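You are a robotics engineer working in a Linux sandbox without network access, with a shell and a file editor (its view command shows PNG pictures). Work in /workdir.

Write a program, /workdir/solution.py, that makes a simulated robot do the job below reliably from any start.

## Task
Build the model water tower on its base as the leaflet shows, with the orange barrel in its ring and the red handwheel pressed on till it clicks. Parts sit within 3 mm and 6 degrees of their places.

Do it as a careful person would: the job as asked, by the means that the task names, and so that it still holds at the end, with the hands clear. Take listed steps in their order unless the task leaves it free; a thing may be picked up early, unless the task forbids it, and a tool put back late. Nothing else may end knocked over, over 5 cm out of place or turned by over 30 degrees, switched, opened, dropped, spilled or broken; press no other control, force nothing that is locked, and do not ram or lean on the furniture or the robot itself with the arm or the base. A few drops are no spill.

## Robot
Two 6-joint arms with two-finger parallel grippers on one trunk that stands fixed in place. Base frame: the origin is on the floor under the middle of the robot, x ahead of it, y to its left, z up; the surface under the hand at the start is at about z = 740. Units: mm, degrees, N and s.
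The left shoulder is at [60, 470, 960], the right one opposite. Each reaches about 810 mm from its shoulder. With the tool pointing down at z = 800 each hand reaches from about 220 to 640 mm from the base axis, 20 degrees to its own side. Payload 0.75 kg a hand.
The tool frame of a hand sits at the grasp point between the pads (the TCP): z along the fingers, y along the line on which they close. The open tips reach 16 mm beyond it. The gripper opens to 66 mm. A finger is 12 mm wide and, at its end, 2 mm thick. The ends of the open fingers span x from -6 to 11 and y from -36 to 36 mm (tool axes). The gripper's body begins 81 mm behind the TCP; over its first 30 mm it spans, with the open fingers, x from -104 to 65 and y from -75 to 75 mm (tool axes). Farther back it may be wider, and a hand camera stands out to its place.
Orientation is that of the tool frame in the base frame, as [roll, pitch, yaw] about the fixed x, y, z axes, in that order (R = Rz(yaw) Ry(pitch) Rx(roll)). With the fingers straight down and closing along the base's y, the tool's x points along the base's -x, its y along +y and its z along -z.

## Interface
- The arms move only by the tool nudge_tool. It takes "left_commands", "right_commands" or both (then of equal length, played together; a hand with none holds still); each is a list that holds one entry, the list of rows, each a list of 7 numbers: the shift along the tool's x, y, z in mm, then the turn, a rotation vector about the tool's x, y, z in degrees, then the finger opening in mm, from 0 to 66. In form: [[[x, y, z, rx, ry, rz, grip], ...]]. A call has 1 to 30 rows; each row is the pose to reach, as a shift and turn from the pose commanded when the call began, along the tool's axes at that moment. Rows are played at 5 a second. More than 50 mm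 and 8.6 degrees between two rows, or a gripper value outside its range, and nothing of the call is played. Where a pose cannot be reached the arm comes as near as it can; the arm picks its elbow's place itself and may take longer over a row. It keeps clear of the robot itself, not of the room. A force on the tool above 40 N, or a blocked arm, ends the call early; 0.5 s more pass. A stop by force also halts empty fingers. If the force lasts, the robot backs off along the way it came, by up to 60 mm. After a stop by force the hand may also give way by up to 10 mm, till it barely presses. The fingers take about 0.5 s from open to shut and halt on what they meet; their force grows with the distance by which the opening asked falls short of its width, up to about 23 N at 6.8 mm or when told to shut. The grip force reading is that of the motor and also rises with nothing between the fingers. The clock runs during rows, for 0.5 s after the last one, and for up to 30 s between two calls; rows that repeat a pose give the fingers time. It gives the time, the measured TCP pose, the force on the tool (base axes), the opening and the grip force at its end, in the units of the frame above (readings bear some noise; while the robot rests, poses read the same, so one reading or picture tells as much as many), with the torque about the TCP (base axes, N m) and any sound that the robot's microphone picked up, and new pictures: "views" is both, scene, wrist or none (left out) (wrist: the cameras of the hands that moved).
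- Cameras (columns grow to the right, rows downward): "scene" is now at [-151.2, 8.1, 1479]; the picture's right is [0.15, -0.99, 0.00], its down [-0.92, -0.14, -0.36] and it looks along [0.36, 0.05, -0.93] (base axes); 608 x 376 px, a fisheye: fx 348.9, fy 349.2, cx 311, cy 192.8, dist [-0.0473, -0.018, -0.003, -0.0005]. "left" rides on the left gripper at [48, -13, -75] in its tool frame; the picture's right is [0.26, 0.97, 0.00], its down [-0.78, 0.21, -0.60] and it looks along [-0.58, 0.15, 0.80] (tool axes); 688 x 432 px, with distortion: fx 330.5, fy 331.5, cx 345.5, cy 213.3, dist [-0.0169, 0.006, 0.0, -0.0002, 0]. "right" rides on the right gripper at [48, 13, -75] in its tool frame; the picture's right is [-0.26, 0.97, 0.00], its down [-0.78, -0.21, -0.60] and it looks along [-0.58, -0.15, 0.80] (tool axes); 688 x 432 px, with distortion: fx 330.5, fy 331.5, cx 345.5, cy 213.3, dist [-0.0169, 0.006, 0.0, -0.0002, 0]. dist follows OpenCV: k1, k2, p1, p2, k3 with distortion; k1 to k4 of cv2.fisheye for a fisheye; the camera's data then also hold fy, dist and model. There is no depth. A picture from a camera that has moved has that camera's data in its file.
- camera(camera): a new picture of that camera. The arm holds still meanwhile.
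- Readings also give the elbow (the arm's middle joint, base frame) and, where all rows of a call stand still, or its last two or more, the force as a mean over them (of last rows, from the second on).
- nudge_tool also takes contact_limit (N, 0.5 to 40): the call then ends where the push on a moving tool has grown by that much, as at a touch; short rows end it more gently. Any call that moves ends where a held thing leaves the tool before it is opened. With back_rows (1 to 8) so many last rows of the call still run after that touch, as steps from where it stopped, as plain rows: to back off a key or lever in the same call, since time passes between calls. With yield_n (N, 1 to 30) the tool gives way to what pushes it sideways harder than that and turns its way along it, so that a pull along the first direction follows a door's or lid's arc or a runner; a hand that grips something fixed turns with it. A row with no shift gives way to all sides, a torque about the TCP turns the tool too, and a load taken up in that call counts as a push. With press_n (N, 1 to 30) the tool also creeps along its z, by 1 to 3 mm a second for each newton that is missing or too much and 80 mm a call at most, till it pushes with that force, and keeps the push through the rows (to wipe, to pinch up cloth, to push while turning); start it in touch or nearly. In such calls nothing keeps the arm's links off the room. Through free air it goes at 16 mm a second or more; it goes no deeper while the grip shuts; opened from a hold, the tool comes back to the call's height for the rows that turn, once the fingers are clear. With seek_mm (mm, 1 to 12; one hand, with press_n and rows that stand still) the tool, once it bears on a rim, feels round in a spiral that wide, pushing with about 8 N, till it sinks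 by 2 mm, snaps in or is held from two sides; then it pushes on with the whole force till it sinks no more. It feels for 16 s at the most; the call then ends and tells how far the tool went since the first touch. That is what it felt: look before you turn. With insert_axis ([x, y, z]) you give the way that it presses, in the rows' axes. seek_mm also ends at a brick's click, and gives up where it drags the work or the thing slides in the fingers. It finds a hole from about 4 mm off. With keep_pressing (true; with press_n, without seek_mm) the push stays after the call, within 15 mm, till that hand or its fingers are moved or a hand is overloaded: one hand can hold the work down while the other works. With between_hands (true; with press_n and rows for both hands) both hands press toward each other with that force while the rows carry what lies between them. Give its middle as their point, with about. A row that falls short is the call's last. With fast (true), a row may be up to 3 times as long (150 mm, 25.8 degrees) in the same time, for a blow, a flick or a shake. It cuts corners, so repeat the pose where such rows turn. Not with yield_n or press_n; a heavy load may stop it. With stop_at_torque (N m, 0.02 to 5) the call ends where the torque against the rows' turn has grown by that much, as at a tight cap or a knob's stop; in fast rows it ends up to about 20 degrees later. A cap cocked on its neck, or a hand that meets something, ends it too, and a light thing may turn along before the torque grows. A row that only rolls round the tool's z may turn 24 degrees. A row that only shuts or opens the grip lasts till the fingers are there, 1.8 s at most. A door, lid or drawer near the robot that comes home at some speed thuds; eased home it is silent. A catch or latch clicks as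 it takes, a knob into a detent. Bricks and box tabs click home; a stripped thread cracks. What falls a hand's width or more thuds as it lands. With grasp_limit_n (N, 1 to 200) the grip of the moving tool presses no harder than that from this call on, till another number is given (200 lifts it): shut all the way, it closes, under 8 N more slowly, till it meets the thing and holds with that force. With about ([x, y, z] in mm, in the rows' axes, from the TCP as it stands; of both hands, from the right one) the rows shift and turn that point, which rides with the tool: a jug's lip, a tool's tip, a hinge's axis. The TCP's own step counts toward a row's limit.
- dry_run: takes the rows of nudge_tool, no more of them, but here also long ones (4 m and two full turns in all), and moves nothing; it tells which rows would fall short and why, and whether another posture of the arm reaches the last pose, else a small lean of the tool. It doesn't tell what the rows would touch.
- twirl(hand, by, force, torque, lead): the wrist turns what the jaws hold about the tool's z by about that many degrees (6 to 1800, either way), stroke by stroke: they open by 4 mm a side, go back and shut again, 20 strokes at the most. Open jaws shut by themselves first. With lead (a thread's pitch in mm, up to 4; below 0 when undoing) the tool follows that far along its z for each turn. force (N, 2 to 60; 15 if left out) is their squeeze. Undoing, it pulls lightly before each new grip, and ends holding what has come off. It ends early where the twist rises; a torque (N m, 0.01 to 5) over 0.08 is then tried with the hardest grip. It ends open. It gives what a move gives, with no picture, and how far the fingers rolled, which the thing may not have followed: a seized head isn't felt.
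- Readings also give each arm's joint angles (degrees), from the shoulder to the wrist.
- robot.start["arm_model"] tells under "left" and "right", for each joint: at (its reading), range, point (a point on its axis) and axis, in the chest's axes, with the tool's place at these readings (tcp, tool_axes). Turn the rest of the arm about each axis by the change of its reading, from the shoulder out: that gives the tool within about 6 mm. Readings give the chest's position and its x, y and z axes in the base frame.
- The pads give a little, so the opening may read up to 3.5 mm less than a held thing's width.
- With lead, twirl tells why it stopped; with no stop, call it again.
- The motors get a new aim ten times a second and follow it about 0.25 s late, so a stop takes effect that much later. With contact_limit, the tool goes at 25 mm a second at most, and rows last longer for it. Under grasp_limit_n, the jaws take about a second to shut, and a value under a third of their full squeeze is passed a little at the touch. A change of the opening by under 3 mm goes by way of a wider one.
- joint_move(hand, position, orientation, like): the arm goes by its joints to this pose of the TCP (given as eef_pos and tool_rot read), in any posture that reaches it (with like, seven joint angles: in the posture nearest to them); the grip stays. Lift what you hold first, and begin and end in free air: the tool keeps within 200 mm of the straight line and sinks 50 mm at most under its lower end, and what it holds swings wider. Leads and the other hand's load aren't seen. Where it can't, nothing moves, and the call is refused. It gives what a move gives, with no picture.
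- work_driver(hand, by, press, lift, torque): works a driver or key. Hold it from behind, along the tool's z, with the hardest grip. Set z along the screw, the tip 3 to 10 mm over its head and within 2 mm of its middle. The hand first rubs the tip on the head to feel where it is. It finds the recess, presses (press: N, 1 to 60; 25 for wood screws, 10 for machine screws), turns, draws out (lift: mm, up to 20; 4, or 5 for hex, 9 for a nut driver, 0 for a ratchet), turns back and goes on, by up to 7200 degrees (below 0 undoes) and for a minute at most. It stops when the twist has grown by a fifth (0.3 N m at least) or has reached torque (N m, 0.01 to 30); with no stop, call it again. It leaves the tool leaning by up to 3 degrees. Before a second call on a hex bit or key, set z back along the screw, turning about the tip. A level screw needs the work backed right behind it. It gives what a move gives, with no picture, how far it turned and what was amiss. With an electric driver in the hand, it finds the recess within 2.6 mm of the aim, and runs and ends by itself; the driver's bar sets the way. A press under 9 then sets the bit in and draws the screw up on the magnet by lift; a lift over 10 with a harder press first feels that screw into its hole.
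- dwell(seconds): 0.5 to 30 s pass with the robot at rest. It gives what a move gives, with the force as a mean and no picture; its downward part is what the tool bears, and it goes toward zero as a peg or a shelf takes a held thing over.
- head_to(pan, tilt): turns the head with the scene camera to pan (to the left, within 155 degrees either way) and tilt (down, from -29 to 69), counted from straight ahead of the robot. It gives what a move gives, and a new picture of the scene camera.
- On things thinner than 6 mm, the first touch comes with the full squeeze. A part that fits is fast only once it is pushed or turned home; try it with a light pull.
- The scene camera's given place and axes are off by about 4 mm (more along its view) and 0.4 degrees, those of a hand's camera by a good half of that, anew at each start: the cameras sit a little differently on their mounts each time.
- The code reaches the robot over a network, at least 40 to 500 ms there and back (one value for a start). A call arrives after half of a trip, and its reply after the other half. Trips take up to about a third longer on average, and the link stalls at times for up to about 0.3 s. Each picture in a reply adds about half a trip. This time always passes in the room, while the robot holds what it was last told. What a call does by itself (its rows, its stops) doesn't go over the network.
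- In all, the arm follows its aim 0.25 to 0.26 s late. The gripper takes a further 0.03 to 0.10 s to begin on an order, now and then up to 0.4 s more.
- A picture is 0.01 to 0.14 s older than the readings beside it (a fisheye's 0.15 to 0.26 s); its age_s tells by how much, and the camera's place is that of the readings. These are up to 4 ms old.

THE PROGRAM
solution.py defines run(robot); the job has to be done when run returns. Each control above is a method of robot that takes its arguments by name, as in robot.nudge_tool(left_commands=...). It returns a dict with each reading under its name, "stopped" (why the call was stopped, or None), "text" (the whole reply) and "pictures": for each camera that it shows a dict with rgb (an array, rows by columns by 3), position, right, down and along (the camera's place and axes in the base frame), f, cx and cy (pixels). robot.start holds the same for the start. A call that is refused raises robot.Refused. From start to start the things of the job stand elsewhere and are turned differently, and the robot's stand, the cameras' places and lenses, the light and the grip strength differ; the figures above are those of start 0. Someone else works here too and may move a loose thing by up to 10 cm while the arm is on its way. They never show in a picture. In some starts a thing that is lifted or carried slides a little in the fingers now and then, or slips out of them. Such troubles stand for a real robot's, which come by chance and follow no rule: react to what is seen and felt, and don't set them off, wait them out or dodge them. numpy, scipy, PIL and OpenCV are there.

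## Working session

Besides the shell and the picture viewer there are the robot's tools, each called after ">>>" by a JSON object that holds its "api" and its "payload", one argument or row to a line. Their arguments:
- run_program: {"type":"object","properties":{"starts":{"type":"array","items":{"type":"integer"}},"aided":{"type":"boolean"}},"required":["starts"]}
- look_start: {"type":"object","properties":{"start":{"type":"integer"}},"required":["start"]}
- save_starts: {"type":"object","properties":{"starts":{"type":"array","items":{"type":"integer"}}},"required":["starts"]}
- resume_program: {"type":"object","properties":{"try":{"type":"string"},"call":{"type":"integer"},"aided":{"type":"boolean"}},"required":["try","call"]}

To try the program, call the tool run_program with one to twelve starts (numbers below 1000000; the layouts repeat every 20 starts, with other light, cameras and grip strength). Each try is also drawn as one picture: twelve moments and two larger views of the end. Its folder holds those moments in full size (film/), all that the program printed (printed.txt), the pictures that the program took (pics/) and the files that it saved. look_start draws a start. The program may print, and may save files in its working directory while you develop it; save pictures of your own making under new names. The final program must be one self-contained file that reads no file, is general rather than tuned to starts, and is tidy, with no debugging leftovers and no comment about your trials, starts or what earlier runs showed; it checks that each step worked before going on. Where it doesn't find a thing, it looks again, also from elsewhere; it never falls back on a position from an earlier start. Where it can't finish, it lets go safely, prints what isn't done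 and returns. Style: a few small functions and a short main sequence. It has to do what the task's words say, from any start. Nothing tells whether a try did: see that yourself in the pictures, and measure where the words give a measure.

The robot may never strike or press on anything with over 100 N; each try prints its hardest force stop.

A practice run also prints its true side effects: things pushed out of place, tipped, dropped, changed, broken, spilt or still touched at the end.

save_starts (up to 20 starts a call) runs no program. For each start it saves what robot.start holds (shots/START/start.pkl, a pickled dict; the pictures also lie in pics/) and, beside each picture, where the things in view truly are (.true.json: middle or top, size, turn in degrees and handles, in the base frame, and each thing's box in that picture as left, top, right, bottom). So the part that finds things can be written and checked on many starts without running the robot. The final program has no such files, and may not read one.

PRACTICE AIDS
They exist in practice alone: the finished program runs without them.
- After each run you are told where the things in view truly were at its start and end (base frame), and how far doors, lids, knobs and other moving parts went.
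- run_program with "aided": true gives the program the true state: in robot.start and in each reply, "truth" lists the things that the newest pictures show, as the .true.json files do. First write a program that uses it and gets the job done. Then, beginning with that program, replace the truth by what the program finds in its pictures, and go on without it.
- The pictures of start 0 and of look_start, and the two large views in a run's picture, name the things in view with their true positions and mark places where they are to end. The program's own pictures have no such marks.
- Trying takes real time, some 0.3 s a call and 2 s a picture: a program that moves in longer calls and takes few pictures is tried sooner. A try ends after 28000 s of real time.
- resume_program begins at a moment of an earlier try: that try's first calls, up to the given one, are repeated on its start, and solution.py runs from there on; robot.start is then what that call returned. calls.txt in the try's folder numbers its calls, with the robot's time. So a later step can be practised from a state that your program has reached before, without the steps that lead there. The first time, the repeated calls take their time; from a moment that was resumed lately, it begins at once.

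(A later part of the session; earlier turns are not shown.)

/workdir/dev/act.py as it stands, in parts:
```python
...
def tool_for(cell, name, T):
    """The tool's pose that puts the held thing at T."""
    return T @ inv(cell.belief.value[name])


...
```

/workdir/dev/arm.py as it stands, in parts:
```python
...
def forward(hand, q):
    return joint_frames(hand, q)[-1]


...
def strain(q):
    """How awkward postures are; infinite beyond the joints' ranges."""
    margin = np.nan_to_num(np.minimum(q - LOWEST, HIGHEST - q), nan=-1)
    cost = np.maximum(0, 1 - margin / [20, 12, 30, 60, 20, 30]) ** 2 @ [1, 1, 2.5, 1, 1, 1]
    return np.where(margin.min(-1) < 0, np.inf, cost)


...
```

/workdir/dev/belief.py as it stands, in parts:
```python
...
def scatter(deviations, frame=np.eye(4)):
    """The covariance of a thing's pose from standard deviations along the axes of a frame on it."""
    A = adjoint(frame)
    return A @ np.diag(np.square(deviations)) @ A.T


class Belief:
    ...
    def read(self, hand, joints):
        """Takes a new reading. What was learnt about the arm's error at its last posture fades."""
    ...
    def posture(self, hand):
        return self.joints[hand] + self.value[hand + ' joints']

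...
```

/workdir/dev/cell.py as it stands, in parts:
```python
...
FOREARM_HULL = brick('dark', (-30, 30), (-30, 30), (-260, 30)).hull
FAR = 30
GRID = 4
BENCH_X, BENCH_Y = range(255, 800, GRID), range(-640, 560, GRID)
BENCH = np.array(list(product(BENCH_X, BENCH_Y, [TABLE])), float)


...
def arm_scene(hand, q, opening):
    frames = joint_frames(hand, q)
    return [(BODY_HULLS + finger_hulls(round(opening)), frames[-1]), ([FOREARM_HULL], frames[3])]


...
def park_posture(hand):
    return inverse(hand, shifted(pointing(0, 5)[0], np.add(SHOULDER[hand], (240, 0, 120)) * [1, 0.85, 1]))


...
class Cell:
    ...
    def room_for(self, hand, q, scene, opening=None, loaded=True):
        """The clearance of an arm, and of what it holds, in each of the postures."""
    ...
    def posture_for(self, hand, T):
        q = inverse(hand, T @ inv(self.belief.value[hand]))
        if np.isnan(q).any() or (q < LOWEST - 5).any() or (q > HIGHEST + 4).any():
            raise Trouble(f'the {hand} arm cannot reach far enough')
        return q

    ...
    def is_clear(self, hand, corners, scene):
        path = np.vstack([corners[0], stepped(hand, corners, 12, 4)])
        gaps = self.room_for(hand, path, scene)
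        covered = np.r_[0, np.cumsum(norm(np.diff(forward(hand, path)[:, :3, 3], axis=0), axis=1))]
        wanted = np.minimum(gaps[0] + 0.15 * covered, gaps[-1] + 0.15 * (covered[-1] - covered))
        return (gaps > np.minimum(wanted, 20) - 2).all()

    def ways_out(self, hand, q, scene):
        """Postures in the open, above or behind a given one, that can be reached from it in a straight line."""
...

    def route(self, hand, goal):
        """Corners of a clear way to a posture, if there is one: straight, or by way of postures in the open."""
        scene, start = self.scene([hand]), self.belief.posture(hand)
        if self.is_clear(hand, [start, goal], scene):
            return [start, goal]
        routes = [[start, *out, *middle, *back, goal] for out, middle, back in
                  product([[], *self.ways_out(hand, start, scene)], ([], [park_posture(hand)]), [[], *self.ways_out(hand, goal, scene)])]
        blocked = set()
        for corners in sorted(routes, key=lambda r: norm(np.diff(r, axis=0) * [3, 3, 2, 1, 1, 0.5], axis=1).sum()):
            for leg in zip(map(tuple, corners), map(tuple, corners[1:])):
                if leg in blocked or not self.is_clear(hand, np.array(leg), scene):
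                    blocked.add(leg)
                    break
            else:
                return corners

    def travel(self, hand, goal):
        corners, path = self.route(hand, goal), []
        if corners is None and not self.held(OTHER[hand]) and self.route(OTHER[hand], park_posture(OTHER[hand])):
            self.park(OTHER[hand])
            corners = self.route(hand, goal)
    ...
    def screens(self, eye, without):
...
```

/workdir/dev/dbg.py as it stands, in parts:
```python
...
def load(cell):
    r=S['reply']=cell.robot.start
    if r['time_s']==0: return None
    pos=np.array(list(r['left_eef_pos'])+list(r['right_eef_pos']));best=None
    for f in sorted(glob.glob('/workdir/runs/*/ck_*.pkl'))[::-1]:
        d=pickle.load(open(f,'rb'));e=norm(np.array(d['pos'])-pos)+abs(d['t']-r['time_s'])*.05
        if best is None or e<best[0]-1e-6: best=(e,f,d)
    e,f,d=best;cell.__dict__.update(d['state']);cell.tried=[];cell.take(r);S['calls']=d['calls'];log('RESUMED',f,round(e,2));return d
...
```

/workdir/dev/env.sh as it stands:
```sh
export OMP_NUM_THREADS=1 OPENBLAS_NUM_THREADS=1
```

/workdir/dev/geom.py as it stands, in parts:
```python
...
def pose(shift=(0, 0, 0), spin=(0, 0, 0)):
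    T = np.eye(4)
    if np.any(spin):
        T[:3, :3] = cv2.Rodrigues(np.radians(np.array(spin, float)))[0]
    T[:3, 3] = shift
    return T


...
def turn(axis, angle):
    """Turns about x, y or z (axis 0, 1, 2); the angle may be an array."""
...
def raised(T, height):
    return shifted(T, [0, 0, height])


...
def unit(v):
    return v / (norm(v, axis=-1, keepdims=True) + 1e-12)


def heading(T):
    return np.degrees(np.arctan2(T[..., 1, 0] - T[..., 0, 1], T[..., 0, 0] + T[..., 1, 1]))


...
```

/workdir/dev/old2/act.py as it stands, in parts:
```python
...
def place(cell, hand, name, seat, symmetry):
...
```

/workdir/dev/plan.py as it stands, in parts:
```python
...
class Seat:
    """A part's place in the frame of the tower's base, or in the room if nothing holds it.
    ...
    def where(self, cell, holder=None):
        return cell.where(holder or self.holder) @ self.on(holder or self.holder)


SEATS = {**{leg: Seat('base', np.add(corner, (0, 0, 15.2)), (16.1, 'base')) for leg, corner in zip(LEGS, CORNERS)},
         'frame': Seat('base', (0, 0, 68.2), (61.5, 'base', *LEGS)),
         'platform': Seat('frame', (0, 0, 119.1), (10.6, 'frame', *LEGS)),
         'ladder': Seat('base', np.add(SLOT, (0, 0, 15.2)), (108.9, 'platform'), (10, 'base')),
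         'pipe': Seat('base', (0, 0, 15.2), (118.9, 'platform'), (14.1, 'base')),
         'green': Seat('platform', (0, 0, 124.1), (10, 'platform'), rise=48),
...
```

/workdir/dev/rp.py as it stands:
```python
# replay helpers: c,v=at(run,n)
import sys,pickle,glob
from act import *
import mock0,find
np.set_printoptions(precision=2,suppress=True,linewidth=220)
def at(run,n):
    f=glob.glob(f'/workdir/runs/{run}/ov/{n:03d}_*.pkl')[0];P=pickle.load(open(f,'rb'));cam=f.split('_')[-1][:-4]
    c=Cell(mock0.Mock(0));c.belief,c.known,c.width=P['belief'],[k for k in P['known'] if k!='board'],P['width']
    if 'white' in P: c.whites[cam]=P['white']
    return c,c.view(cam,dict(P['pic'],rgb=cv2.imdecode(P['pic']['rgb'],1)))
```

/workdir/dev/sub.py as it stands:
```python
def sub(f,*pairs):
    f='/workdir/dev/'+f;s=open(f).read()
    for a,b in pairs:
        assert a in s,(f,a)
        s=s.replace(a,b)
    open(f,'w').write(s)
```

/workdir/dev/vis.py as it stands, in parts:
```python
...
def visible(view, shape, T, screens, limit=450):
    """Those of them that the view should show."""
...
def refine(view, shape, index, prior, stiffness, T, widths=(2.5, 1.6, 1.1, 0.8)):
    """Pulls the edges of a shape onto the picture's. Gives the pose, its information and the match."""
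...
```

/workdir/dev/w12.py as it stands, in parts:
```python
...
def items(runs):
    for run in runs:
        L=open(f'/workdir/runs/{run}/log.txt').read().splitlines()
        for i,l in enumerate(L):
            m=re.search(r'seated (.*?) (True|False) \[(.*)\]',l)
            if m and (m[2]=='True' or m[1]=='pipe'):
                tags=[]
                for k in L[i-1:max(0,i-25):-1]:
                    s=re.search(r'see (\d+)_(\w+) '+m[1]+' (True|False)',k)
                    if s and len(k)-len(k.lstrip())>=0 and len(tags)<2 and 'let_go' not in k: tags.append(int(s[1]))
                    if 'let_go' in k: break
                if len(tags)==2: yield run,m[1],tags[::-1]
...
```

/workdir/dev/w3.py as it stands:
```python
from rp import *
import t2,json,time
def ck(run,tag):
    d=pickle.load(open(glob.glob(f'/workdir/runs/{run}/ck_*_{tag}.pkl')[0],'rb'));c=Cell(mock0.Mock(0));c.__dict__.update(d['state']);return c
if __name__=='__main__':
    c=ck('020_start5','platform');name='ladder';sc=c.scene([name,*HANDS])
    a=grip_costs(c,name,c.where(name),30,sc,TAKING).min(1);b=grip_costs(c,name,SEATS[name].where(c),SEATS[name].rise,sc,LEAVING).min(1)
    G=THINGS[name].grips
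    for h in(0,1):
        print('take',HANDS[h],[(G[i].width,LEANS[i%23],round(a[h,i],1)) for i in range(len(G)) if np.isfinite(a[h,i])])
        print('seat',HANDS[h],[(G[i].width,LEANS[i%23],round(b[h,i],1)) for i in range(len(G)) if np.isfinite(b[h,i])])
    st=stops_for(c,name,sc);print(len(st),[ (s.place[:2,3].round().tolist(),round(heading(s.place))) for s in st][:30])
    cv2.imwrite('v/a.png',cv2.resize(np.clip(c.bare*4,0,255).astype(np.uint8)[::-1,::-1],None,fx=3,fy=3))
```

```bash
cd /workdir/runs/024_start78; awk '/install wheel/{f=1} f' log.txt | grep -v "see \|grip \|relax\|sight\|confirm\|find\|-> True" | cut -c1-150 | head -70
```

```text
1266.2 #587  install wheel
1266.2 #587   transfer wheel
1266.2 #587    travel left
1270.2 #588    travel right
1274.8 #590    plan wheel left lean 30 w28 from [487.1 150.5 748.9] -93 tilt 44 to STOP [367.8 116.2 740. ] 0 9.5s
1274.8 #590    pick left wheel [ 28 0] 30
1274.8 #590     travel left
1292.1 #594     slide left by [  3.8   7.7 -16.2] miss [-0.2 -0.5 -1.9] [ 0.3 -0.1 -0.1] F[ 5.2 -5.7 -2.4] w44.0
1294.1 #596     slide left by [  3.7   3.1 -15.4] miss [-0.3 -1.   3. ] [-0.3 -0.2  0. ] F[ 0.2 -1.5  2.1] w44.0
1296.1 #598     slide left by [  3.3   3.  -17.3] miss [-0.6  0.3  0.4] [0.  0.1 0. ] F[-4.4  3.3  1.7] w44.0
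1297.8 #599     lift left wheel 30
1299.8 #600      slide left by [ 0.  0. 30.] miss [-0.7  1.  -2.6] [0.2 0.4 0.1] F[-0.3  0.4 -3.5] w27.0
1299.8 #601    put_down left wheel
1299.8 #601     carry left wheel
1299.8 #601      travel left
1306.3 #604     slide left by [ 1.3  1.2 -4.9] miss [0.1 0.4 1.6] [ 0.1 -0.3  0.3] F[-3.8  2.6  2. ] w27.0
1306.3 #604     sink left wheel 3
1308.3 #605      slide left by [ -0.1  -0.4 -16. ] miss [-1.3  0.9  0.6] [ 0.1  0.3 -0.2] F[-3.   3.1  2.6] w27.0
1309.8 #606      slide left by [ 1.3 -0.9 -9.2] miss [-0.8  0.4  1.7] [ 0.   0.3 -0.1] F[-3.   3.9  4.1] w27.0
1311.1 #607     slide left by [ 0.8 -0.4 -4.7] miss [ 0.4 -1.1  4.4] [-0.3  0.1 -0.2] F[-2.3  2.6  7. ] w27.0
1311.1 #607     let_go left
1316.1 #610      slide left by [ 8.7 25.7 42. ] miss [-1.  -1.3 -1.1] [ 0.3  0.  -0.1] F[ 4.  -3.  -2.8] w37.1
1316.1 #610   transfer wheel
1316.1 #610    plan wheel right lean 40 w28 from [368.2 115.1 742.5] -0 tilt 0 to seat [510.4 -57.2 772. ] -12 0.3s
1316.1 #610    pick right wheel [ 28 0] 30
1316.1 #610     travel left
1320.4 #611     travel right
1334.4 #616     slide right by [ 10.1   7.2 -18.2] miss [-0.  -0.2 -0.1] [-0.2  0.1 -0.2] F[-1.9 -4.6  2.7] w44.0
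1336.8 #618     slide right by [  7.1   8.  -12.4] miss [-0.5  0.   0.8] [ 0.1 -0.1 -0.1] F[-1.3 -2.6  2.5] w44.0
1338.7 #620     slide right by [  7.7   7.5 -11.7] miss [-0.5 -0.5  1.3] [ 0.1 -0.1 -0. ] F[-2.6 -4.7  2.9] w44.0
1340.3 #621     lift right wheel 30
1342.3 #622      slide right by [ 0.  0. 30.] miss [-0.5  0.3 -1.5] [0.1 0.2 0. ] F[ 1.7  6.3 -4.2] w26.9
1342.3 #623    insert right wheel
1342.3 #623     carry right wheel
1342.3 #623      travel right
1342.3 #623       !! Trouble there is no clear way for the right arm
1342.3 #623    put_down right wheel
1342.3 #623     carry right wheel
1342.3 #623      travel right
1348.1 #626     slide right by [-0.8  0.1 -7.5] miss [-1.  -0.1 -0.2] [-0.3  0.2 -0.1] F[-2.3 -4.7  1.9] w26.9
1349.2 #627     slide right by [1.  0.1 0.2] miss [-0.5  0.3 -0.6] [ 0.  -0.  -0.1] F[ 2.4  5.7 -2.8] w26.9
1349.2 #627     sink right wheel 3
1351.2 #628      slide right by [  0.5  -0.3 -16. ] miss [-0.2  0.6  1.9] [ 0.3 -0.  -0.1] F[-3.  -5.6  1.2] w26.9
1352.7 #629      slide right by [ 0.2 -0.6 -8.3] miss [0.1 0.2 1.9] [ 0.1 -0.   0. ] F[-2.9 -3.8  1.5] w26.9
1353.9 #630     slide right by [-0.1 -0.2 -4.9] miss [0.3 0.4 1.6] [ 0.1 -0.   0. ] F[-2.5 -4.8  3.3] w26.9
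1353.9 #630     let_go right
1359.0 #633      slide right by [-23.1 -23.1  37.9] miss [ 1.   0.  -0.9] [ 0.2 -0.   0. ] F[ 1.1  5.7 -2.4] w36.9
1359.0 #633     travel right
1359.0 #633      !! Trouble there is no clear way for the right arm
1359.0 #633     travel right
1359.0 #633      !! Trouble there is no clear way for the right arm
1359.0 #633     travel right
1359.0 #633      !! Trouble there is no clear way for the right arm
1359.0 #633     travel right
1359.0 #633      !! Trouble there is no clear way for the right arm
1359.0 #633     -> False
1359.0 #633    travel right
1359.0 #633     !! Trouble there is no clear way for the right arm
1365.8 #634     travel left
1374.4 #637     -> False
1374.4 #637     travel left
1377.4 #639     -> False
1377.4 #639     travel left
1380.1 #641     -> False
1380.1 #641     travel right
1396.4 #645     -> False
1396.4 #645    travel left
1402.7 #647     travel left
1409.6 #649     travel left
1416.0 #650     travel right
```

```bash
cd /workdir/dev; . ./env.sh; cat > w14.py <<'E'
from w3 import *
import plan
def state(run,n,tag):
    c0=ck(run,tag);c,v=at(run,n);c.bare=c0.bare;return c,v
def why(c,hand,goal):
    scene,start=c.scene([hand]),c.belief.posture(hand)
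    print('start',start,'goal',goal)
    print('room',c.room_for(hand,start,scene),c.room_for(hand,goal,scene),'outs',len(c.ways_out(hand,start,scene)),len(c.ways_out(hand,goal,scene)))
    for k,q in(('start',start),('goal',goal)):
        print(k,{n:round(float(c.room_for(hand,q,[(THINGS[n].hulls,c.where(n))])),1) for n in c.known if c.belief.parent[n]!=hand and c.room_for(hand,q,[(THINGS[n].hulls,c.where(n))])<c.room_for(hand,q,[])},'empty',c.room_for(hand,q,[]),'arm',c.room_for(hand,q,arm_scene(OTHER[hand],c.belief.posture(OTHER[hand]),66)))
    print('other',c.belief.posture(OTHER[hand]),park_posture(OTHER[hand]))
if __name__=='__main__':
    c,v=state('024_start61',601,'roof')
    print(c.where('base')[:3,3],heading(c.where('base')))
    seat=Seat(None,pose((339.8,-135.8,740)))
    c.belief.value['wheel']
    for yaw in range(0,360,15):
        T=tool_for(c,'wheel',raised(seat.place@turn(2,yaw),30))
        try: q=c.posture_for('left',T)
        except Trouble: continue
        if np.isfinite(strain(q)): print(yaw,q,strain(q),c.room_for('left',q,c.scene(['left'])),c.route('left',q) is not None)
    why(c,'left',c.posture_for('left',tool_for(c,'wheel',raised(seat.place,30))))
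    c,v=state('024_start78',623,'roof')
    print(c.where('base')[:3,3],heading(c.where('base')))
    why(c,'right',c.posture_for('right',tool_for(c,'wheel',raised(SEATS['wheel'].where(c),30))))
E
python w14.py
```

```text
[404.1  12.6 740.5] -82.21117587679478
0 [-73.   59.3  53.9  39.9  42.8 -67.2] 0.3739419173709749 16.709235836533168 False
285 [-56.7  61.4  49.7 -40.3  47.6  70.6] 0.6260216957299469 -35.07206770002192 True
300 [-59.4  56.   60.9 -36.7  33.1  56.4] 0.10885210986635116 -16.176483181148726 True
315 [-62.8  53.3  66.3 -20.6  22.6  28.6] 0.23437323556880144 -13.772181248340722 True
330 [-66.5  53.   67.   11.7  20.8 -16. ] 0.3186463372031451 -18.66903749558687 True
345 [-70.   54.9  63.1  33.6  29.3 -49.9] 0.07633228374343498 -1.1751120163664481 True
start [  4.4  48.   77.  -32.7  81.8 137. ] goal [-73.   59.3  53.9  39.9  42.8 -67.2]
room 27.408180154221753 16.709235836533168 outs 29 0
start {'rack': 27.4} empty 30.0 arm 30.0
goal {'base': 23.9, 'frame': 28.7, 'platform': 16.7, 'ladder': 20.4} empty 30.0 arm 30.0
other [ 17.2 -24.2 110.3  -1.6  89.2  17.2] [ 17.6 -23.7 109.8  -1.5  89.1  17.5]
[444.4 -12.9 741. ] -11.712922414445812
start [  66.7   52.3   70.6  -40.5   22.  -124.8] goal [29.7 57.3 52.1 42.7 67.7 85.5]
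room 13.286576556438071 2.809461754717283 outs 1 6
start {'base': 24.3, 'leg 1': 26.4, 'leg 2': 23.1, 'frame': 20.7, 'platform': 13.3} empty 30.0 arm 30.0
goal {'base': 24.3, 'leg 3': 11.9, 'frame': 8.6, 'platform': 2.8} empty 30.0 arm 30.0
other [-17.4 -24.  110.1   1.5  89.4 -17.7] [-17.6 -23.7 109.8   1.5  89.1 -17.5]
```

```bash
cd /workdir/dev; cat w4.py; echo ----; cat w11.py; echo ----; cat mk.py; echo ---; cat mock0.py; cat build.py; cat head.txt
```

```text
import sys,json
from rp import *
import t2
def world(n):
    c=Cell(mock0.Mock(n));P=t2.layout(n);P.setdefault('wheel',pose((450,400,740)));P.setdefault('barrel',pose((450,440,740)));P['leaflet']=pose((770,0,740),(0,0,-89))
    for k,T in dict(platform=(600,-380),frame=(580,-220),green=(360,-245),cream=(476,-506),roof=(364,-386)).items(): P.setdefault(k,pose((*T,745)))
    if 'rack' not in P: P['rack']=pose((455,240,740));P.update({k:P['rack']@T for k,T in RACK_PLACES.items()})
    for k,T in P.items(): c.put(k,None,T,[1]*6)
    bd=[t for cam in('scene','left','right') for t in json.load(open(f'/workdir/shots/{n}/pics/000_{cam}.true.json'))['things'] if t['name']=='tank board']
    sc=[(THINGS[k].hulls,P[k]) for k in P if k!='base']+[([brick('wood',(-140,140),(-125,125),(-8,8)).hull],pose(b['centre'],(0,0,b['yaw']))) for b in bd[:1]]
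    pts=(BENCH+[0,0,5]);bare=np.min([h.gap(apply(inv(T),pts)) for hs,T in sc for h in hs],0)>1
    c.bare=GRID*cv2.distanceTransform(np.pad((bare&(BENCH[:,0]>290)).reshape(len(BENCH_X),-1).astype(np.uint8),1),cv2.DIST_L2,3)[1:-1,1:-1]
    return c
def costs(cell,base):
    tower=[(THINGS['base'].hulls,base)]+[(THINGS[n].hulls,base@s.place) for n,s in SEATS.items()];around=[(THINGS[n].hulls,cell.where(n)) for n in('rack','leaflet')];out=[]
    for i,name in enumerate(SEATS):
        tk=grip_costs(cell,name,cell.where(name),30,cell.scene(['base',*HANDS,*list(SEATS)[:i+1]]),TAKING).min(1)
        th=grip_costs(cell,name,base@SEATS[name].place,SEATS[name].rise,around+tower[:i+1],LEAVING).min(1)
        d=(tk+th).min();out.append(f'{name[:2]}{d:.1f}' if d<6 else f'{name[:2]}<{d:.0f}|{tk.min():.1f}+{th.min():.1f}>')
    return ' '.join(out)
if __name__=='__main__':
  for n in map(int,sys.argv[1:]):
    c=world(n);B=c.where('base');print(n,B[:2,3].round(),round(heading(B)),costs(c,B),flush=True)
----
from w3 import *
import plan
plan.map_bare_table=lambda c:None
for run,tag,name in(('023_start51','frame','platform'),('023_start44','roof','wheel'),('023_start47','roof','wheel')):
    c=ck(run,tag);c.tried=[]
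    for k in range(4):
        t=time.time()
        try: m=plan_move(c,name,SEATS[name])
        except Trouble as e: print(e);break
        T=m.seat.where(c);tool=T@m.grip.tool
        print(run,name,m.hand,'lean',round(180-tilt(m.grip.tool)),'yaw',round(heading(tool)),'seat' if m.seat.holder else 'STOP',T[:3,3].round(),round(heading(T)),round(time.time()-t,1))
----
# dry run on the kinematic mock, with perfect sight: mk.py N
import sys,os,time,json
sys.path.insert(0,'/workdir/dev');n=int(sys.argv[1]);os.makedirs(f'/tmp/mk{n}',exist_ok=True);os.chdir(f'/tmp/mk{n}')
import cell,find,plan,act,main1,mock0,dbg,t2
from act import *
P=t2.layout(n);P.setdefault('wheel',pose((450,400,740)));P.setdefault('barrel',pose((450,440,740)));P['leaflet']=pose((770,0,740),(0,0,-89))
for k,T in dict(platform=(600,-380),frame=(580,-220),green=(360,-245),cream=(476,-506),roof=(364,-386)).items(): P.setdefault(k,pose((*T,745)))
if 'rack' not in P: P['rack']=pose((455,240,740));P.update({k:P['rack']@T for k,T in RACK_PLACES.items()})
bd=[t for cam in('scene','left','right') for t in json.load(open(f'/workdir/shots/{n}/pics/000_{cam}.true.json'))['things'] if t['name']=='tank board']
m=mock0.Mock(n);H={}
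def true(name): return forward(H[name][0],m.q[H[name][0]])@H[name][1] if name in H else P[name]
def grip(s,h,g):
    T=forward(h,s.q[h]);mine=[k for k in H if H[k][0]==h]
    if g==0 and not mine:
        k=m.picking;H[k]=(h,inv(T)@P[k]);s.g[h]=m.w-1
    elif g>0:
        for k in mine:
            W=true(k);W=(W@THINGS[k].symmetries)[(W@THINGS[k].symmetries)[:,2,2].round(2).argmax()];del H[k];P[k]=raised(W,3 if k!='wheel' else 0) if W[2,3]>745 or k in RACK_PLACES else raised(W,740-W[2,3])
            if k in SEATS and norm((W-P['base']@SEATS[k].place)[:2,3])<3: P[k]=raised(W,(P['base']@SEATS[k].place)[2,3]-W[2,3])
        s.g[h]=g
    if 'wheel' in H and true('wheel')[2,3]<769 and norm((true('wheel')-P['base']@SEATS['wheel'].place)[:2,3])<3: dbg.S['cell'].clicked=True
mock0.Mock.grip=grip
def nearest(name,T): 
    c=true(name)@THINGS[name].symmetries;return c[norm(twist(inv(T)@c),axis=1).argmin()]
def eye_of(c,v): return c.where(v.eye) if v.eye=='scene eye' else forward(v.eye[:-4],m.q[v.eye[:-4]])@MOUNT[v.eye[:-4]]
def measure(c,v,name,strict=False):
    prior=c.belief.between(v.eye,name);k=len(visible(v,THINGS[name].shape,prior,c.screens(v.eye,[name])));T=inv(eye_of(c,v))@nearest(name,c.where(name));dbg.S['fit']=(T,0,.6,k)
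    if k<30: return None
    c.belief.update(v.eye,name,T,np.eye(6)*30);return True
Cell.measure=measure;Cell.measure_mount=lambda *a:None
def sightings(c,v,name,*a,**k): return [Sighting(.5,true(name),rough_spread(name,true(name),5),inv(eye_of(c,v))@true(name),np.eye(6))]
def map_bare(c):
    overview(c)
    sc=[(THINGS[k].hulls,P[k]) for k in P if k!='base']+[([brick('wood',(-140,140),(-125,125),(-8,8)).hull],pose(b['centre'],(0,0,b['yaw']))) for b in bd[:1]]
    pts=(BENCH+[0,0,5])[:,None];bare=np.min([h.gap(apply(inv(T),pts[:,0])) for hs,T in sc for h in hs],0)>1
    c.bare=GRID*cv2.distanceTransform(np.pad((bare&(BENCH[:,0]>240)).reshape(len(BENCH_X),-1).astype(np.uint8),1),cv2.DIST_L2,3)[1:-1,1:-1]
p=act.pick
def pick(c,h,name,g,*a): m.w,m.picking=g.width,name;return p(c,h,name,g,*a)
act.pick=pick;act.map_bare_table=plan.map_bare_table=map_bare
for o in(find,plan,act): o.sightings=sightings
class Light(View):
    def __init__(s,p,eye):
        s.rgb,s.eye=p['rgb'][:8,:8],eye;s.focal=np.array([p['f'],p['fy']]);s.centre=np.array([p['cx'],p['cy']]);s.dist,s.fisheye=p['dist'],p['model']=='fisheye';s.size=np.array(p['rgb'].shape[1::-1]);s.white=0
    def balance(s,p): pass
cell.View=Light
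main1.run(m);L=open('log.txt').read().splitlines()
print(n,'sim',round(m.t),'calls',m.calls,'pics',m.npics,*[w[3][:3]+w[-1][:0]+('~' if 'STOP' in w else '')+':'+[x for x in w if x in HANDS][0][0]+w[w.index('lean')+1] for w in map(str.split,L) if w[2]=='plan'])
---
import sys,pickle,json,copy
sys.path.insert(0,'/workdir/dev')
from arm import *
class Refused(Exception): pass
class Mock:
    Refused=Refused
    def __init__(s,n):
        s.start=pickle.load(open(f'/workdir/shots/{n}/start.pkl','rb'));s.truth=json.load(open(f'/workdir/shots/{n}/pics/000_scene.true.json'))['things'];s.start['truth']=s.truth
        s.pics=dict(s.start['pictures']);s.t=0;s.calls=0;s.npics=0;s.g={h:66 for h in HANDS}
        s.cmd={h:pose(s.start[h+'_eef_pos'],Rotation.from_euler('xyz',s.start[h+'_tool_rot'],True).as_rotvec(True)) for h in HANDS}
        s.q={h:inverse(h,s.cmd[h]) for h in HANDS}
    def to(s,h,T):
        s.cmd[h]=T;q=inverse(h,T);assert np.isfinite(q).all();m,w=friction_band(h,q);s.q[h]=np.clip(s.q[h],q+m-w,q+m+w)
    def reply(s,cams=()):
        s.calls+=1;s.npics+=len(cams);r=dict(time_s=s.t,stopped=None,text='',truth=s.truth,pictures={c:s.pics[c] for c in cams})
        for h in HANDS:
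            T=forward(h,s.q[h]);r[h+'_eef_pos']=T[:3,3].round(1).tolist();r[h+'_tool_rot']=Rotation.from_matrix(T[:3,:3]).as_euler('xyz',True).round(1).tolist();r[h+'_gripper_width']=s.g[h];r[h+'_contact_force']=[0,0,0]
        return r
    def joint_move(s,hand,position,orientation,**k): s.to(hand,pose(position,Rotation.from_euler('xyz',orientation,True).as_rotvec(True)));s.t+=1;return s.reply()
    def nudge_tool(s,views=None,**k):
        json.dumps(k)
        for h in HANDS:
            if h+'_commands' in k:
                rows=k[h+'_commands'][0];assert 1<=len(rows)<=30;T0=s.cmd[h]
                for r in rows:
                    T=T0@moved(r[:6]);d=twist(inv(s.cmd[h])@T);assert norm(d[:3])<50 and norm(d[3:])<8.6 and 0<=r[6]<=66,d;s.to(h,T);s.grip(h,r[6])
                s.t+=.2*len(rows)+.7;cam=h
        return s.reply([cam] if views else [])
    def grip(s,h,g): s.g[h]=g
    def head_to(s,pan,tilt): return s.reply(['scene'])
    def dwell(s,seconds): s.t+=seconds;return s.reply()
    def camera(s,camera): s.npics+=1;return dict(pictures={camera:s.pics[camera]},text='')
# build.py [dev]: writes ../solution.py (the final program, or the stub that runs the logging driver)
import sys,re
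if sys.argv[1:]==['dev']:
    open('../solution.py','w').write("import sys\nsys.path.insert(0, '/workdir/dev')\nimport main1\n\n\ndef run(robot):\n    main1.run(robot)\n");sys.exit()
out=[open('head.txt').read()]
for m in('geom','arm','belief','kit','vis','cell','find','plan','act'):
    L=[l for l in open(m+'.py').read().splitlines() if not re.match(r'from (geom|arm|belief|kit|vis|cell|find|plan) import',l) and not l.endswith('# DEV')]
    out.append('\n'.join(L).strip('\n')+'\n\n\n')
open('../solution.py','w').write(''.join(out).rstrip('\n')+'\n')
"""Builds the model water tower in the order of its leaflet.

Edge models of the parts are fitted to the pictures. A Kalman filter keeps the parts' poses together with
the errors of the arms' readings. One hand carries a part while the other watches it meet its socket.
"""
```

```bash
cd /workdir/dev; . ./env.sh; mkdir -p old6; cp geom.py arm.py belief.py kit.py vis.py cell.py find.py plan.py act.py old6/; cat geom.py | sed -n 1,100p
```

```text
import re
from collections import namedtuple
from contextlib import suppress
from copy import copy
from functools import lru_cache
from itertools import islice, product, repeat

import cv2
import numpy as np
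from numpy.linalg import inv, norm
from scipy.linalg import block_diag
from scipy.spatial import ConvexHull
from scipy.spatial.transform import Rotation


# ---------------------------------------------------------------- poses (4 x 4; mm, degrees)

def pose(shift=(0, 0, 0), spin=(0, 0, 0)):
    T = np.eye(4)
    if np.any(spin):
        T[:3, :3] = cv2.Rodrigues(np.radians(np.array(spin, float)))[0]
    T[:3, 3] = shift
    return T


def moved(step):
    return pose(step[:3], step[3:])


def twist(T):
    return np.concatenate([T[..., :3, 3], Rotation.from_matrix(T[..., :3, :3]).as_rotvec(degrees=True)], -1)


def turn(axis, angle):
    """Turns about x, y or z (axis 0, 1, 2); the angle may be an array."""
    c, s = np.cos(np.radians(angle)), np.sin(np.radians(angle))
    i, j = (axis + 1) % 3, (axis + 2) % 3
    T = np.zeros(np.shape(angle) + (4, 4))
    T[..., 3, 3] = T[..., axis, axis] = 1
    T[..., i, i] = T[..., j, j] = c
    T[..., j, i], T[..., i, j] = s, -s
    return T


def shifted(T, shift):
    T = np.array(T)
    T[..., :3, 3] += shift
    return T


def raised(T, height):
    return shifted(T, [0, 0, height])


def every(*groups):
    """All products of one pose from each group."""
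    T = np.eye(4)[None]
    for group in groups:
        T = (T[:, None] @ np.reshape(group, (1, -1, 4, 4))).reshape(-1, 4, 4)
    return T


def spins(count):
    return turn(2, np.arange(count) * 360 / count)


def apply(T, points):
    return np.asarray(points, float) @ np.swapaxes(T[..., :3, :3], -1, -2) + T[..., None, :3, 3]


def unit(v):
    return v / (norm(v, axis=-1, keepdims=True) + 1e-12)


def heading(T):
    return np.degrees(np.arctan2(T[..., 1, 0] - T[..., 0, 1], T[..., 0, 0] + T[..., 1, 1]))


def tilt(T):
    return np.degrees(np.arccos(np.clip(T[..., 2, 2], -1, 1)))


def thinned(items, limit):
    return items[np.linspace(0, len(items) - 1, min(len(items), limit)).round().astype(int)]


# ---------------------------------------------------------------- solids

RIDGE, GROOVE, SMOOTH, MOUTH = range(4)


class Hull:
    def __init__(self, points):
        hull = ConvexHull(points)
        self.corners = hull.points[hull.vertices]
        self.planes = np.unique(hull.equations.round(3), axis=0)
        self.middle = (self.corners.min(0) + self.corners.max(0)) / 2
        self.radius = norm(self.corners - self.middle, axis=1).max()
        self.facets, self.facing = hull.points[hull.simplices], hull.equations[:, :3]
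```

```bash
cd /workdir/dev; . ./env.sh; cat sub.py; python - <<'E'
from sub import sub
sub('cell.py',
('''FAR = 30
''','''FAR = 30
JOINT_SWAY = np.array([3, 3, 2, 1, 1, 0.5])
JOINT_STEPS = np.array([size * unit(np.array(step)) / JOINT_SWAY for size in (6, 18) for step in product((-1, 0, 1), repeat=6)
                        if 0 < np.count_nonzero(step) < 4])
'''),
('''    def route(self, hand, goal):
        """Corners of a clear way to a posture, if there is one: straight, or by way of postures in the open."""
''','''    def way_home(self, hand, q, scene):
        """Corners of a way to the parking posture that winds toward ever more room, if one is found."""
        home, corners = park_posture(hand), [q]
        for _ in range(25):
            if self.is_clear(hand, [corners[-1], home], scene):
                return corners + [home]
            steps = corners[-1] + JOINT_STEPS
            merit = np.minimum(self.room_for(hand, steps, scene), 24) - 0.08 * norm((steps - home) * JOINT_SWAY, axis=1) - strain(steps)
            clear = (step for step in steps[np.argsort(-merit)[:20]] if self.is_clear(hand, [corners[-1], step], scene))
            corners += islice(clear, 1)

    def route(self, hand, goal):
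        """Corners of a clear way to a posture, if there is one: straight, or by way of postures in the open."""
'''),
('''norm(np.diff(r, axis=0) * [3, 3, 2, 1, 1, 0.5], axis=1).sum()):''','''norm(np.diff(r, axis=0) * JOINT_SWAY, axis=1).sum()):'''),
('''            else:
                return corners

''','''            else:
                return corners
        out, back = self.way_home(hand, start, scene), self.way_home(hand, goal, scene)
        return out and back and out + back[-2::-1]

'''))
E
cat > w15.py <<'E'
from w14 import *
print(len(JOINT_STEPS))
def show(c,hand,goal):
    t=time.time();r=c.route(hand,goal);print('route',r and len(r),round(time.time()-t,2))
    if r:
        sc=c.scene([hand])
        for q in r: print('  ',q.round(),forward(hand,q)[:3,3].round(),c.room_for(hand,q,sc).round(1))
c,v=state('024_start61',601,'roof')
show(c,'left',c.posture_for('left',tool_for(c,'wheel',raised(pose((339.8,-135.8,740)),30))))
c,v=state('024_start78',623,'roof')
show(c,'right',c.posture_for('right',tool_for(c,'wheel',raised(SEATS['wheel'].where(c),30))))
E
python w15.py
```

```text
def sub(f,*pairs):
    f='/workdir/dev/'+f;s=open(f).read()
    for a,b in pairs:
        assert a in s,(f,a)
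        s=s.replace(a,b)
    open(f,'w').write(s)
464
route 7 2.27
   [  4.  48.  77. -33.  82. 137.] [504. 397. 792.] 27.4
   [-18. -24. 110.   2.  89. -18.] [ 300.  400. 1080.] 30.0
   [-69.  41.  60.  40.  30. -67.] [ 370. -150.  984.] 30.0
   [-69.  47.  60.  40.  30. -67.] [ 370. -149.  912.] 28.5
   [-73.  51.  60.  40.  30. -67.] [ 321. -165.  861.] 25.5
   [-73.  55.  54.  40.  30. -67.] [ 327. -183.  856.] 25.1
   [-73.  59.  54.  40.  43. -67.] [ 336. -133.  790.] 16.7
route 11 2.22
   [  67.   52.   71.  -40.   22. -125.] [362. 108. 785.] 13.3
   [  68.   52.   71.  -40.   22. -133.] [347. 115. 785.] 24.7
   [  68.   46.   71.  -40.   22. -133.] [353. 129. 854.] 24.8
   [  68.   43.   76.  -40.   32. -133.] [355.  79. 843.] 24.6
   [  68.   37.   76.  -40.   32. -133.] [359.  87. 909.] 30.0
   [  65.   33.   76.  -40.   32. -112.] [393.  70. 947.] 29.3
   [  61.   30.   76.  -30.   32. -112.] [409.  54. 974.] 25.3
   [  57.   26.   76.  -30.   32. -112.] [ 445.   24. 1021.] 30.0
   [ 18. -24. 110.  -2.  89.  18.] [ 300. -400. 1080.] 30.0
   [25. 53. 52. 43. 68. 85.] [550. -98. 863.] 30.0
   [30. 57. 52. 43. 68. 85.] [513. -67. 819.] 2.8
```

```bash
cd /workdir/runs/024_start78; n=$(grep -n "does not come down" log.txt | head -1 | cut -d: -f1); sed -n "$((n-32)),$((n+3))p" log.txt | cut -c1-170; grep -n "plan wheel\|!!" log.txt | cut -c1-140 | tail -42
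```

```text
1635.8 #716     sight 716_right wheel 0.58[0.77, 0.75, 1.0]@[370, 116, 741] 0.55[0.77, 0.71, 1.0]@[370, 116, 741] 0.55[0.77, 0.71, 1.0]@[370, 116, 741] 2.0s
1635.8 #716     see 716_right wheel True m0.77 n266 d[-0.3 -0.1 -0.5  0.   0.1 -0. ] sd[0.8 0.7 1.  0.8 0.8 0.2] 
1635.8 #716     -> True
1635.8 #716    -> True
1635.8 #716   travel right
1645.8 #718   position_base
1645.8 #718   transfer wheel
1647.6 #719    plan wheel right lean 40 w28 from [369.3 115.9 741.7] 150 tilt 1 to STOP [ 479.8 -611.8  740. ] 0 9.0s
1647.6 #719    pick right wheel [ 28 0] 30
1647.6 #719     travel right
1663.6 #721     see 721_right wheel True m0.80 n261 d[-0.2 -1.  -0.4 -0.2 -0.1 -0. ] sd[1.6 1.6 2.1 1.8 1.8 0.2] 
1666.0 #722     grip right 44 -> 43.9
1667.5 #723     slide right by [  9.7   7.8 -15. ] miss [ 0.1 -0.9  0.4] [-0.  -0.1  0.1] F[-2.4 -5.   1.6] w43.9
1667.5 #724     see 724_right wheel True m0.75 n261 d[ 0.   0.2  0.3  0.   0.  -0. ] sd[0.3 0.7 0.5 0.4 0.4 0.2] 
1669.6 #725     slide right by [  7.6   8.7 -13.1] miss [-1.   0.1  1.1] [ 0.2 -0.2  0.3] F[-1.8 -5.2  2.4] w43.9
1669.6 #726     see 726_right wheel True m0.70 n261 d[-0.   0.1  0.7  0.   0.  -0. ] sd[0.3 0.5 0.3 0.2 0.3 0.2] 
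1671.3 #727     slide right by [  7.9   6.7 -11.9] miss [-0.4  0.7  1. ] [-0.1  0.2 -0. ] F[-1.9 -6.   1.9] w43.9
1673.0 #728     grip right 0 -> 26.9
1673.0 #728     lift right wheel 30
1675.4 #729      slide right by [ 0.  0. 30.] miss [-0.4 -0.  -2.3] [-0.   0.2  0.1] F[ 2.5  5.6 -3. ] w26.9
1675.4 #730      see 730_right wheel True m0.72 n233 d[-0.2  0.6  0.4  0.4  0.  -0. ] sd[0.5 1.1 1.  2.4 1.3 1.2] 
1675.4 #730    put_down right wheel
1675.4 #730     carry right wheel
1675.4 #730      travel right
1688.1 #733     see 733_right wheel True m0.57 n234 d[-0.1  0.3  0.1 -0.1 -0.   0. ] sd[0.4 0.8 0.7 1.7 1.  1.4] 
1690.1 #734     slide right by [-0.3 -0.7 -7.3] miss [0.6 0.  0.3] [ 0.  -0.  -0.1] F[-2.3  0.   2.1] w26.9
1690.1 #734     sink right wheel 3
1692.2 #735      slide right by [ -0.6  -0.  -16. ] miss [ 0.  -0.3 -0.5] [-0.   0.1 -0.1] F[-2.2 -0.4  2.1] w26.9
1693.7 #736      slide right by [-0.   0.3 -6.9] miss [ 1.3 -0.7  3.2] [-0.3 -0.3 -0.1] F[-4.8  1.   7.7] w26.9
1695.7 #737      slide right by [-1.3  0.7 -6.2] miss [ 4.1 -1.9  6.3] [-0.4 -0.8  0.1] F[-3.8  1.  11.2] w26.9
1697.8 #738      slide right by [-4.1  1.9 -9.3] miss [ 5.6 -1.7  9.1] [-0.7 -1.   0.2] F[-6.2  1.1 16.2] w26.9
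1699.8 #739      slide right by [ -5.6   1.7 -12.1] miss [ 6.3 -2.4 11.8] [-0.8 -1.3  0.2] F[-8.7  0.4 17.9] w26.9
1699.8 #739     !! Trouble the wheel does not come down
1699.8 #739    put_down right wheel
1699.8 #739     carry right wheel
1699.8 #739      travel right
935:1274.8 #590    plan wheel left lean 30 w28 from [487.1 150.5 748.9] -93 tilt 44 to STOP [367.8 116.2 740. ] 0 9.5s
963:1316.1 #610    plan wheel right lean 40 w28 from [368.2 115.1 742.5] -0 tilt 0 to seat [510.4 -57.2 772. ] -12 0.3s
981:1342.3 #623       !! Trouble there is no clear way for the right arm
999:1359.0 #633      !! Trouble there is no clear way for the right arm
1001:1359.0 #633      !! Trouble there is no clear way for the right arm
1003:1359.0 #633      !! Trouble there is no clear way for the right arm
1005:1359.0 #633      !! Trouble there is no clear way for the right arm
1008:1359.0 #633     !! Trouble there is no clear way for the right arm
1042:1436.6 #654    plan wheel right lean 40 w28 from [368.9 115.3 741.7] 0 tilt 0 to seat [510.5 -57.2 772.1] -12 0.3s
1059:1459.0 #666       !! Trouble there is no clear way for the right arm
1077:1475.2 #676      !! Trouble there is no clear way for the right arm
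1079:1475.2 #676      !! Trouble there is no clear way for the right arm
1081:1475.2 #676      !! Trouble there is no clear way for the right arm
1083:1475.2 #676      !! Trouble there is no clear way for the right arm
1086:1475.2 #676     !! Trouble there is no clear way for the right arm
1119:1539.3 #696    plan wheel right lean 40 w28 from [369.1 115.7 742. ] -0 tilt 0 to seat [510.3 -57.2 772.2] -12 9.1s
1122:1539.3 #696      !! Trouble there is no clear way for the right arm
1135:1570.7 #703    plan wheel right lean 40 w28 from [369.3 115.5 741.9] -0 tilt 1 to seat [510.3 -57.2 772.2] -12 9.0s
1138:1570.7 #703      !! Trouble there is no clear way for the right arm
1152:1609.1 #711    plan wheel right lean 40 w28 from [369.4 115.8 741.7] 150 tilt 1 to seat [510.2 -57.1 772.2] -12 8.9s
1155:1609.1 #711      !! Trouble there is no clear way for the right arm
1169:1647.6 #719    plan wheel right lean 40 w28 from [369.3 115.9 741.7] 150 tilt 1 to STOP [ 479.8 -611.8  740. ] 0 9.0s
1194:1699.8 #739     !! Trouble the wheel does not come down
1225:1755.7 #761    plan wheel right lean 40 w28 from [371.  117.6 742.1] -150 tilt 1 to STOP [ 451.8 -611.8  740. ] 0 8.6s
1252:1813.7 #783     !! Trouble the wheel does not come down
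1279:1872.1 #801    plan wheel right lean 40 w28 from [370.6 120.6 742. ] 150 tilt 1 to seat [510.3 -57.  772.1] -12 8.2s
1297:1905.8 #814       !! Trouble there is no clear way for the right arm
1326:1960.2 #834    plan wheel right lean 40 w28 from [372.5 121.  741.8] 150 tilt 1 to STOP [ 451.8 -135.8  740. ] 0 8.6s
1352:2011.9 #854     !! Trouble the wheel does not come down
1384:2068.9 #876    plan wheel right lean 40 w28 from [375.1 122.6 741.9] 150 tilt 0 to seat [510.3 -57.  772.1] -12 8.5s
1402:2100.6 #889       !! Trouble there is no clear way for the right arm
1431:2155.3 #909    plan wheel right lean 40 w28 from [375.  124.4 741.9] 150 tilt 1 to STOP [ 395.8 -611.8  740. ] 0 8.3s
1457:2207.5 #930     !! Trouble the wheel does not come down
1483:2257.9 #947   !! Trouble the wheel could not be fitted
```

```bash
cd /workdir/runs/024_start77; awk '/install ladder/{f=1} /install pipe/{f=0} f' log.txt | grep "see \|pass_gate\|!!" | cut -c1-150 | head -36
```

```text
 778.9 #365     see 365_left ladder True m0.65 n450 d[-0.8 -0.7  0.9 -3.8  0.2 -0.4] sd[2.8 2.8 2.  2.7 2.7 2.7] 
 782.5 #368     see 368_left ladder True m0.62 n450 d[ 0.   0.4  0.1 -0.   0.  -0. ] sd[0.4 0.5 0.8 0.2 0.1 0.8] 
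 784.3 #370     see 370_left ladder True m0.64 n450 d[ 0.6  0.1 -0.1  0.1  0.   0.1] sd[0.3 0.3 0.5 0.2 0.1 0.5] 
 787.5 #373      see 373_left rack True m0.70 n450 d[ 0.3  0.8  0.2  0.1 -0.1 -0.1] sd[0.6 0.6 0.4 0.1 0.1 0.2] 
 791.8 #376      see 376_left ladder True m0.62 n450 d[ 0.2  1.3 -0.1  0.5 -0.1  0.2] sd[2.8 5.9 1.  2.5 1.2 1.2] 
 791.8 #376      see 376_left rack True m0.60 n450 d[ 0.2 -0.4 -0.5 -0.1  0.1 -0. ] sd[0.8 0.8 0.3 0.1 0.1 0.5] 
 806.9 #379     pass_gate left ladder [108.9 platform] 19
 806.9 #381      see 380_right platform True m0.50 n450 d[ 0.7 -0.1  0.  -0.1  0.2  0.1] sd[0.9 1.  0.6 0.7 0.7 0.9] 
 806.9 #381      see 381_left platform True m0.51 n450 d[-1.3 -0.2  0.4  0.1  0.2 -0.2] sd[0.7 0.7 0.5 0.2 0.2 0.3] 
 806.9 #381      see 380_right ladder True m0.62 n450 d[ 0.2 -0.5 -0.6  0.  -0.  -0.6] sd[2.  4.1 0.9 1.8 0.9 1. ] 
 806.9 #381      see 381_left ladder True m0.64 n450 d[-0.3  0.3 -0.3  0.1  0.1  0.1] sd[1.  0.4 0.4 0.2 0.4 0.3] 
 811.3 #386      see 385_right platform True m0.52 n450 d[-0.1 -0.1 -0.   0.  -0.  -0. ] sd[0.3 0.3 0.3 0.1 0.1 0.2] 
 811.3 #386      see 386_left platform True m0.49 n450 d[ 0.2 -0.4  0.3  0.1 -0.   0.1] sd[0.3 0.3 0.3 0.2 0.1 0.1] 
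 811.3 #386      see 385_right ladder True m0.63 n450 d[ 0.4 -0.5 -0.   0.  -0.1 -0.2] sd[2.  4.1 0.8 1.8 0.9 0.9] 
 811.3 #386      see 386_left ladder True m0.63 n450 d[-0.3  0.4  0.  -0.1  0.1  0. ] sd[1.2 0.4 0.3 0.2 0.5 0.3] 
 830.1 #398     pass_gate left ladder [10 base] 2
 830.1 #400      see 399_right base True m0.58 n450 d[-0.5 -0.4 -0.  -0.  -0.1  0.1] sd[0.6 0.6 0.4 0.2 0.1 0.4] 
 830.1 #400      see 400_left base True m0.65 n435 d[ 0.7  0.8 -0.   0.1 -0.   0.1] sd[0.6 0.5 0.4 0.1 0.1 0.2] 
 830.1 #400      see 399_right ladder True m0.45 n331 d[-1.8  1.2  1.9  0.4  0.7 -0.3] sd[2.  4.1 0.8 1.8 0.9 0.9] 
 830.1 #400      see 400_left ladder True m0.60 n450 d[ 1.6  0.4 -0.4  0.4 -0.6  0.3] sd[1.3 0.5 0.4 0.2 0.6 0.4] 
 833.1 #404      see 403_right base True m0.59 n450 d[-0.  -0.2 -0.4 -0.  -0.1  0. ] sd[0.3 0.3 0.3 0.1 0.1 0.1] 
 833.1 #404      see 404_left base True m0.63 n450 d[ 0.6 -0.6 -0.1 -0.  -0.   0. ] sd[0.3 0.3 0.3 0.1 0.1 0.1] 
 833.1 #404      see 403_right ladder True m0.46 n355 d[ 0.3 -0.   0.4 -0.  -0.1 -0.5] sd[2.  4.1 0.8 1.8 0.9 0.9] 
 833.1 #404      see 404_left ladder True m0.61 n450 d[-0.2 -0.  -0.5  0.1  0.1  0.2] sd[0.9 0.4 0.4 0.2 0.4 0.4] 
 846.8 #415      see 414_right base True m0.60 n450 d[-0.2 -0.4 -0.2  0.  -0.1 -0.1] sd[0.8 0.8 0.4 0.1 0.1 0.5] 
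 846.8 #415      see 415_left base True m0.65 n444 d[ 0.4  0.3 -0.1  0.  -0.   0.1] sd[0.6 0.5 0.3 0.1 0.1 0.2] 
 846.8 #415      see 414_right ladder True m0.46 n420 d[ 0.6 -2.7  1.2 -1.3 -0.2 -0.5] sd[2.  4.1 0.8 1.8 0.9 0.9] 
 846.8 #415      see 415_left ladder True m0.59 n450 d[ 0.4  0.2 -0.6  0.2 -0.2  0.3] sd[0.9 0.4 0.4 0.2 0.4 0.4] 
 849.7 #419      see 418_right base True m0.59 n450 d[-0.1  0.2 -0.2  0.  -0.1 -0. ] sd[0.3 0.3 0.3 0.1 0.1 0.1] 
 849.7 #419      see 419_left base True m0.64 n438 d[-0.   0.3  0.1  0.   0.   0. ] sd[0.3 0.3 0.3 0.1 0.1 0.1] 
 849.7 #419      see 418_right ladder True m0.45 n324 d[-0.3  0.1  0.3 -0.2  0.1 -0.2] sd[2.  4.1 0.8 1.8 0.9 0.9] 
 849.7 #419      see 419_left ladder True m0.60 n450 d[ 0.3  0.  -0.6  0.2 -0.1  0.3] sd[0.9 0.4 0.3 0.2 0.4 0.4] 
 863.4 #430      see 429_right base True m0.60 n450 d[-0.5  0.2 -0.2  0.  -0.  -0. ] sd[0.8 0.8 0.3 0.1 0.1 0.5] 
 863.4 #430      see 430_left base True m0.62 n449 d[ 0.9 -0.1 -0.3 -0.  -0.1  0.1] sd[0.5 0.5 0.3 0.1 0.1 0.2] 
 863.4 #430      see 429_right ladder True m0.44 n408 d[ 0.3 -1.4  0.5 -0.8 -0.2 -0.4] sd[2.  4.1 0.8 1.8 0.9 0.9] 
 863.4 #430      see 430_left ladder True m0.60 n450 d[ 0.9  0.3 -0.4  0.3 -0.4  0.3] sd[1.  0.4 0.4 0.2 0.4 0.4] 
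```

```bash
cd /workdir/dev; . ./env.sh; cat > w16.py <<'E'
# ladder z aliasing: match of fits begun at z shifts, for each see_held picture
from rp import *
import re,vis
def scan(run,n):
    c,v=at(run,n);ov=pickle.load(open(glob.glob(f'/workdir/runs/{run}/ov/{n:03d}_*.fit')[0],'rb'))
    nm,prior,T,r=[o for o in ov if o[0]=='ladder'][0];shape=THINGS['ladder'].shape;sc=c.screens(v.eye,['ladder']);out=[]
    for dz in(-7.28,0,7.28):
        P=T@pose((0,0,dz));idx=visible(v,shape,P,sc)
        out.append(refine(v,shape,idx,P,inv(scatter([1,1,1.5,1,1,1])),P,(1.6,1.1,.8))[2])
    return np.array(out)
for run in sys.argv[1:]:
    L=open(f'/workdir/runs/{run}/log.txt').read()
    L=L[L.index('pass_gate',L.index('install ladder')):];L=L[:L.index('let_go')]
    tags=re.findall(r'see (\d+)_(\w+) ladder',L)[:12]
    print(run,*[f"{h[0]}{(100*(m:=scan(run,int(n))-0)[[0,2]]-100*m[1]).round().astype(int).tolist()}" for n,h in tags],flush=True)
E
python w16.py 024_start77 024_start60 024_start62 024_start63 024_start66 024_start72 024_start74 024_start75 024_start79
```

```text
024_start77 r[-4, -3] l[-2, -3] r[0, -2] l[-4, -4] r[1, 0] l[0, -2] r[3, 0] l[0, -2] r[3, 1] l[0, -1] r[4, 2] l[0, -2]
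024_start60 r[-6, -5] l[0, -4] r[-3, -4] l[0, -4] r[-3, -2] l[3, -4] r[-2, -2] l[2, -5]/workdir/dev/vis.py:215: RuntimeWarning: divide by zero encountered in scalar divide
  worth = min(1.0, 40 / weight.sum()) / 0.4 ** 2
/workdir/dev/vis.py:195: RuntimeWarning: Mean of empty slice.
  height = (local[:, 2] - local[:, 2].mean()) / (local[:, 2].std() + 5)
numpy/_core/_methods.py:144: RuntimeWarning: invalid value encountered in scalar divide
  ret = ret.dtype.type(ret / rcount)
numpy/_core/_methods.py:222: RuntimeWarning: Degrees of freedom <= 0 for slice
  ret = _var(a, axis=axis, dtype=dtype, out=out, ddof=ddof,
numpy/_core/_methods.py:180: RuntimeWarning: invalid value encountered in divide
  arrmean = um.true_divide(arrmean, div, out=arrmean,
numpy/_core/_methods.py:214: RuntimeWarning: invalid value encountered in scalar divide
  ret = ret.dtype.type(ret / rcount)
Traceback (most recent call last):
  File "/workdir/dev/w16.py", line 15, in <module>
    print(run,*[f"{h[0]}{(100*(m:=scan(run,int(n))-0)[[0,2]]-100*m[1]).round().astype(int).tolist()}" for n,h in tags],flush=True)
                                  ~~~~^^^^^^^^^^^^
  File "/workdir/dev/w16.py", line 9, in scan
    out.append(refine(v,shape,idx,P,inv(scatter([1,1,1.5,1,1,1])),P,(1.6,1.1,.8))[2])
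               ~~~~~~^^^^^^^^^^^^^^^^^^^^^^^^^^^^^^^^^^^^^^^^^^^^^^^^^^^^^^^^^^^^
  File "/workdir/dev/vis.py", line 218, in refine
    offsets, clear = edge_peaks(view, pixels, normal, brighter, int(2.5 * width + 1))
                     ~~~~~~~~~~^^^^^^^^^^^^^^^^^^^^^^^^^^^^^^^^^^^^^^^^^^^^^^^^^^^^^^
  File "/workdir/dev/vis.py", line 203, in edge_peaks
    clear, contrast, signed = view.strength(*(lookup(s, at) for s in view.slopes),
                              ~~~~~~~~~~~~~^^^^^^^^^^^^^^^^^^^^^^^^^^^^^^^^^^^^^^^
  File "/workdir/dev/vis.py", line 203, in <genexpr>
    clear, contrast, signed = view.strength(*(lookup(s, at) for s in view.slopes),
                                              ~~~~~~^^^^^^^
  File "/workdir/dev/vis.py", line 140, in lookup
    return cv2.remap(image, pixels.astype(np.float32), None, cv2.INTER_LINEAR, borderMode=cv2.BORDER_REPLICATE)
           ~~~~~~~~~^^^^^^^^^^^^^^^^^^^^^^^^^^^^^^^^^^^^^^^^^^^^^^^^^^^^^^^^^^^^^^^^^^^^^^^^^^^^^^^^^^^^^^^^^^^
cv2.error: OpenCV(4.12.0) /io/opencv/modules/imgproc/src/imgwarp.cpp:1703: error: (-215:Assertion failed) !_map1.empty() in function 'remap'
```

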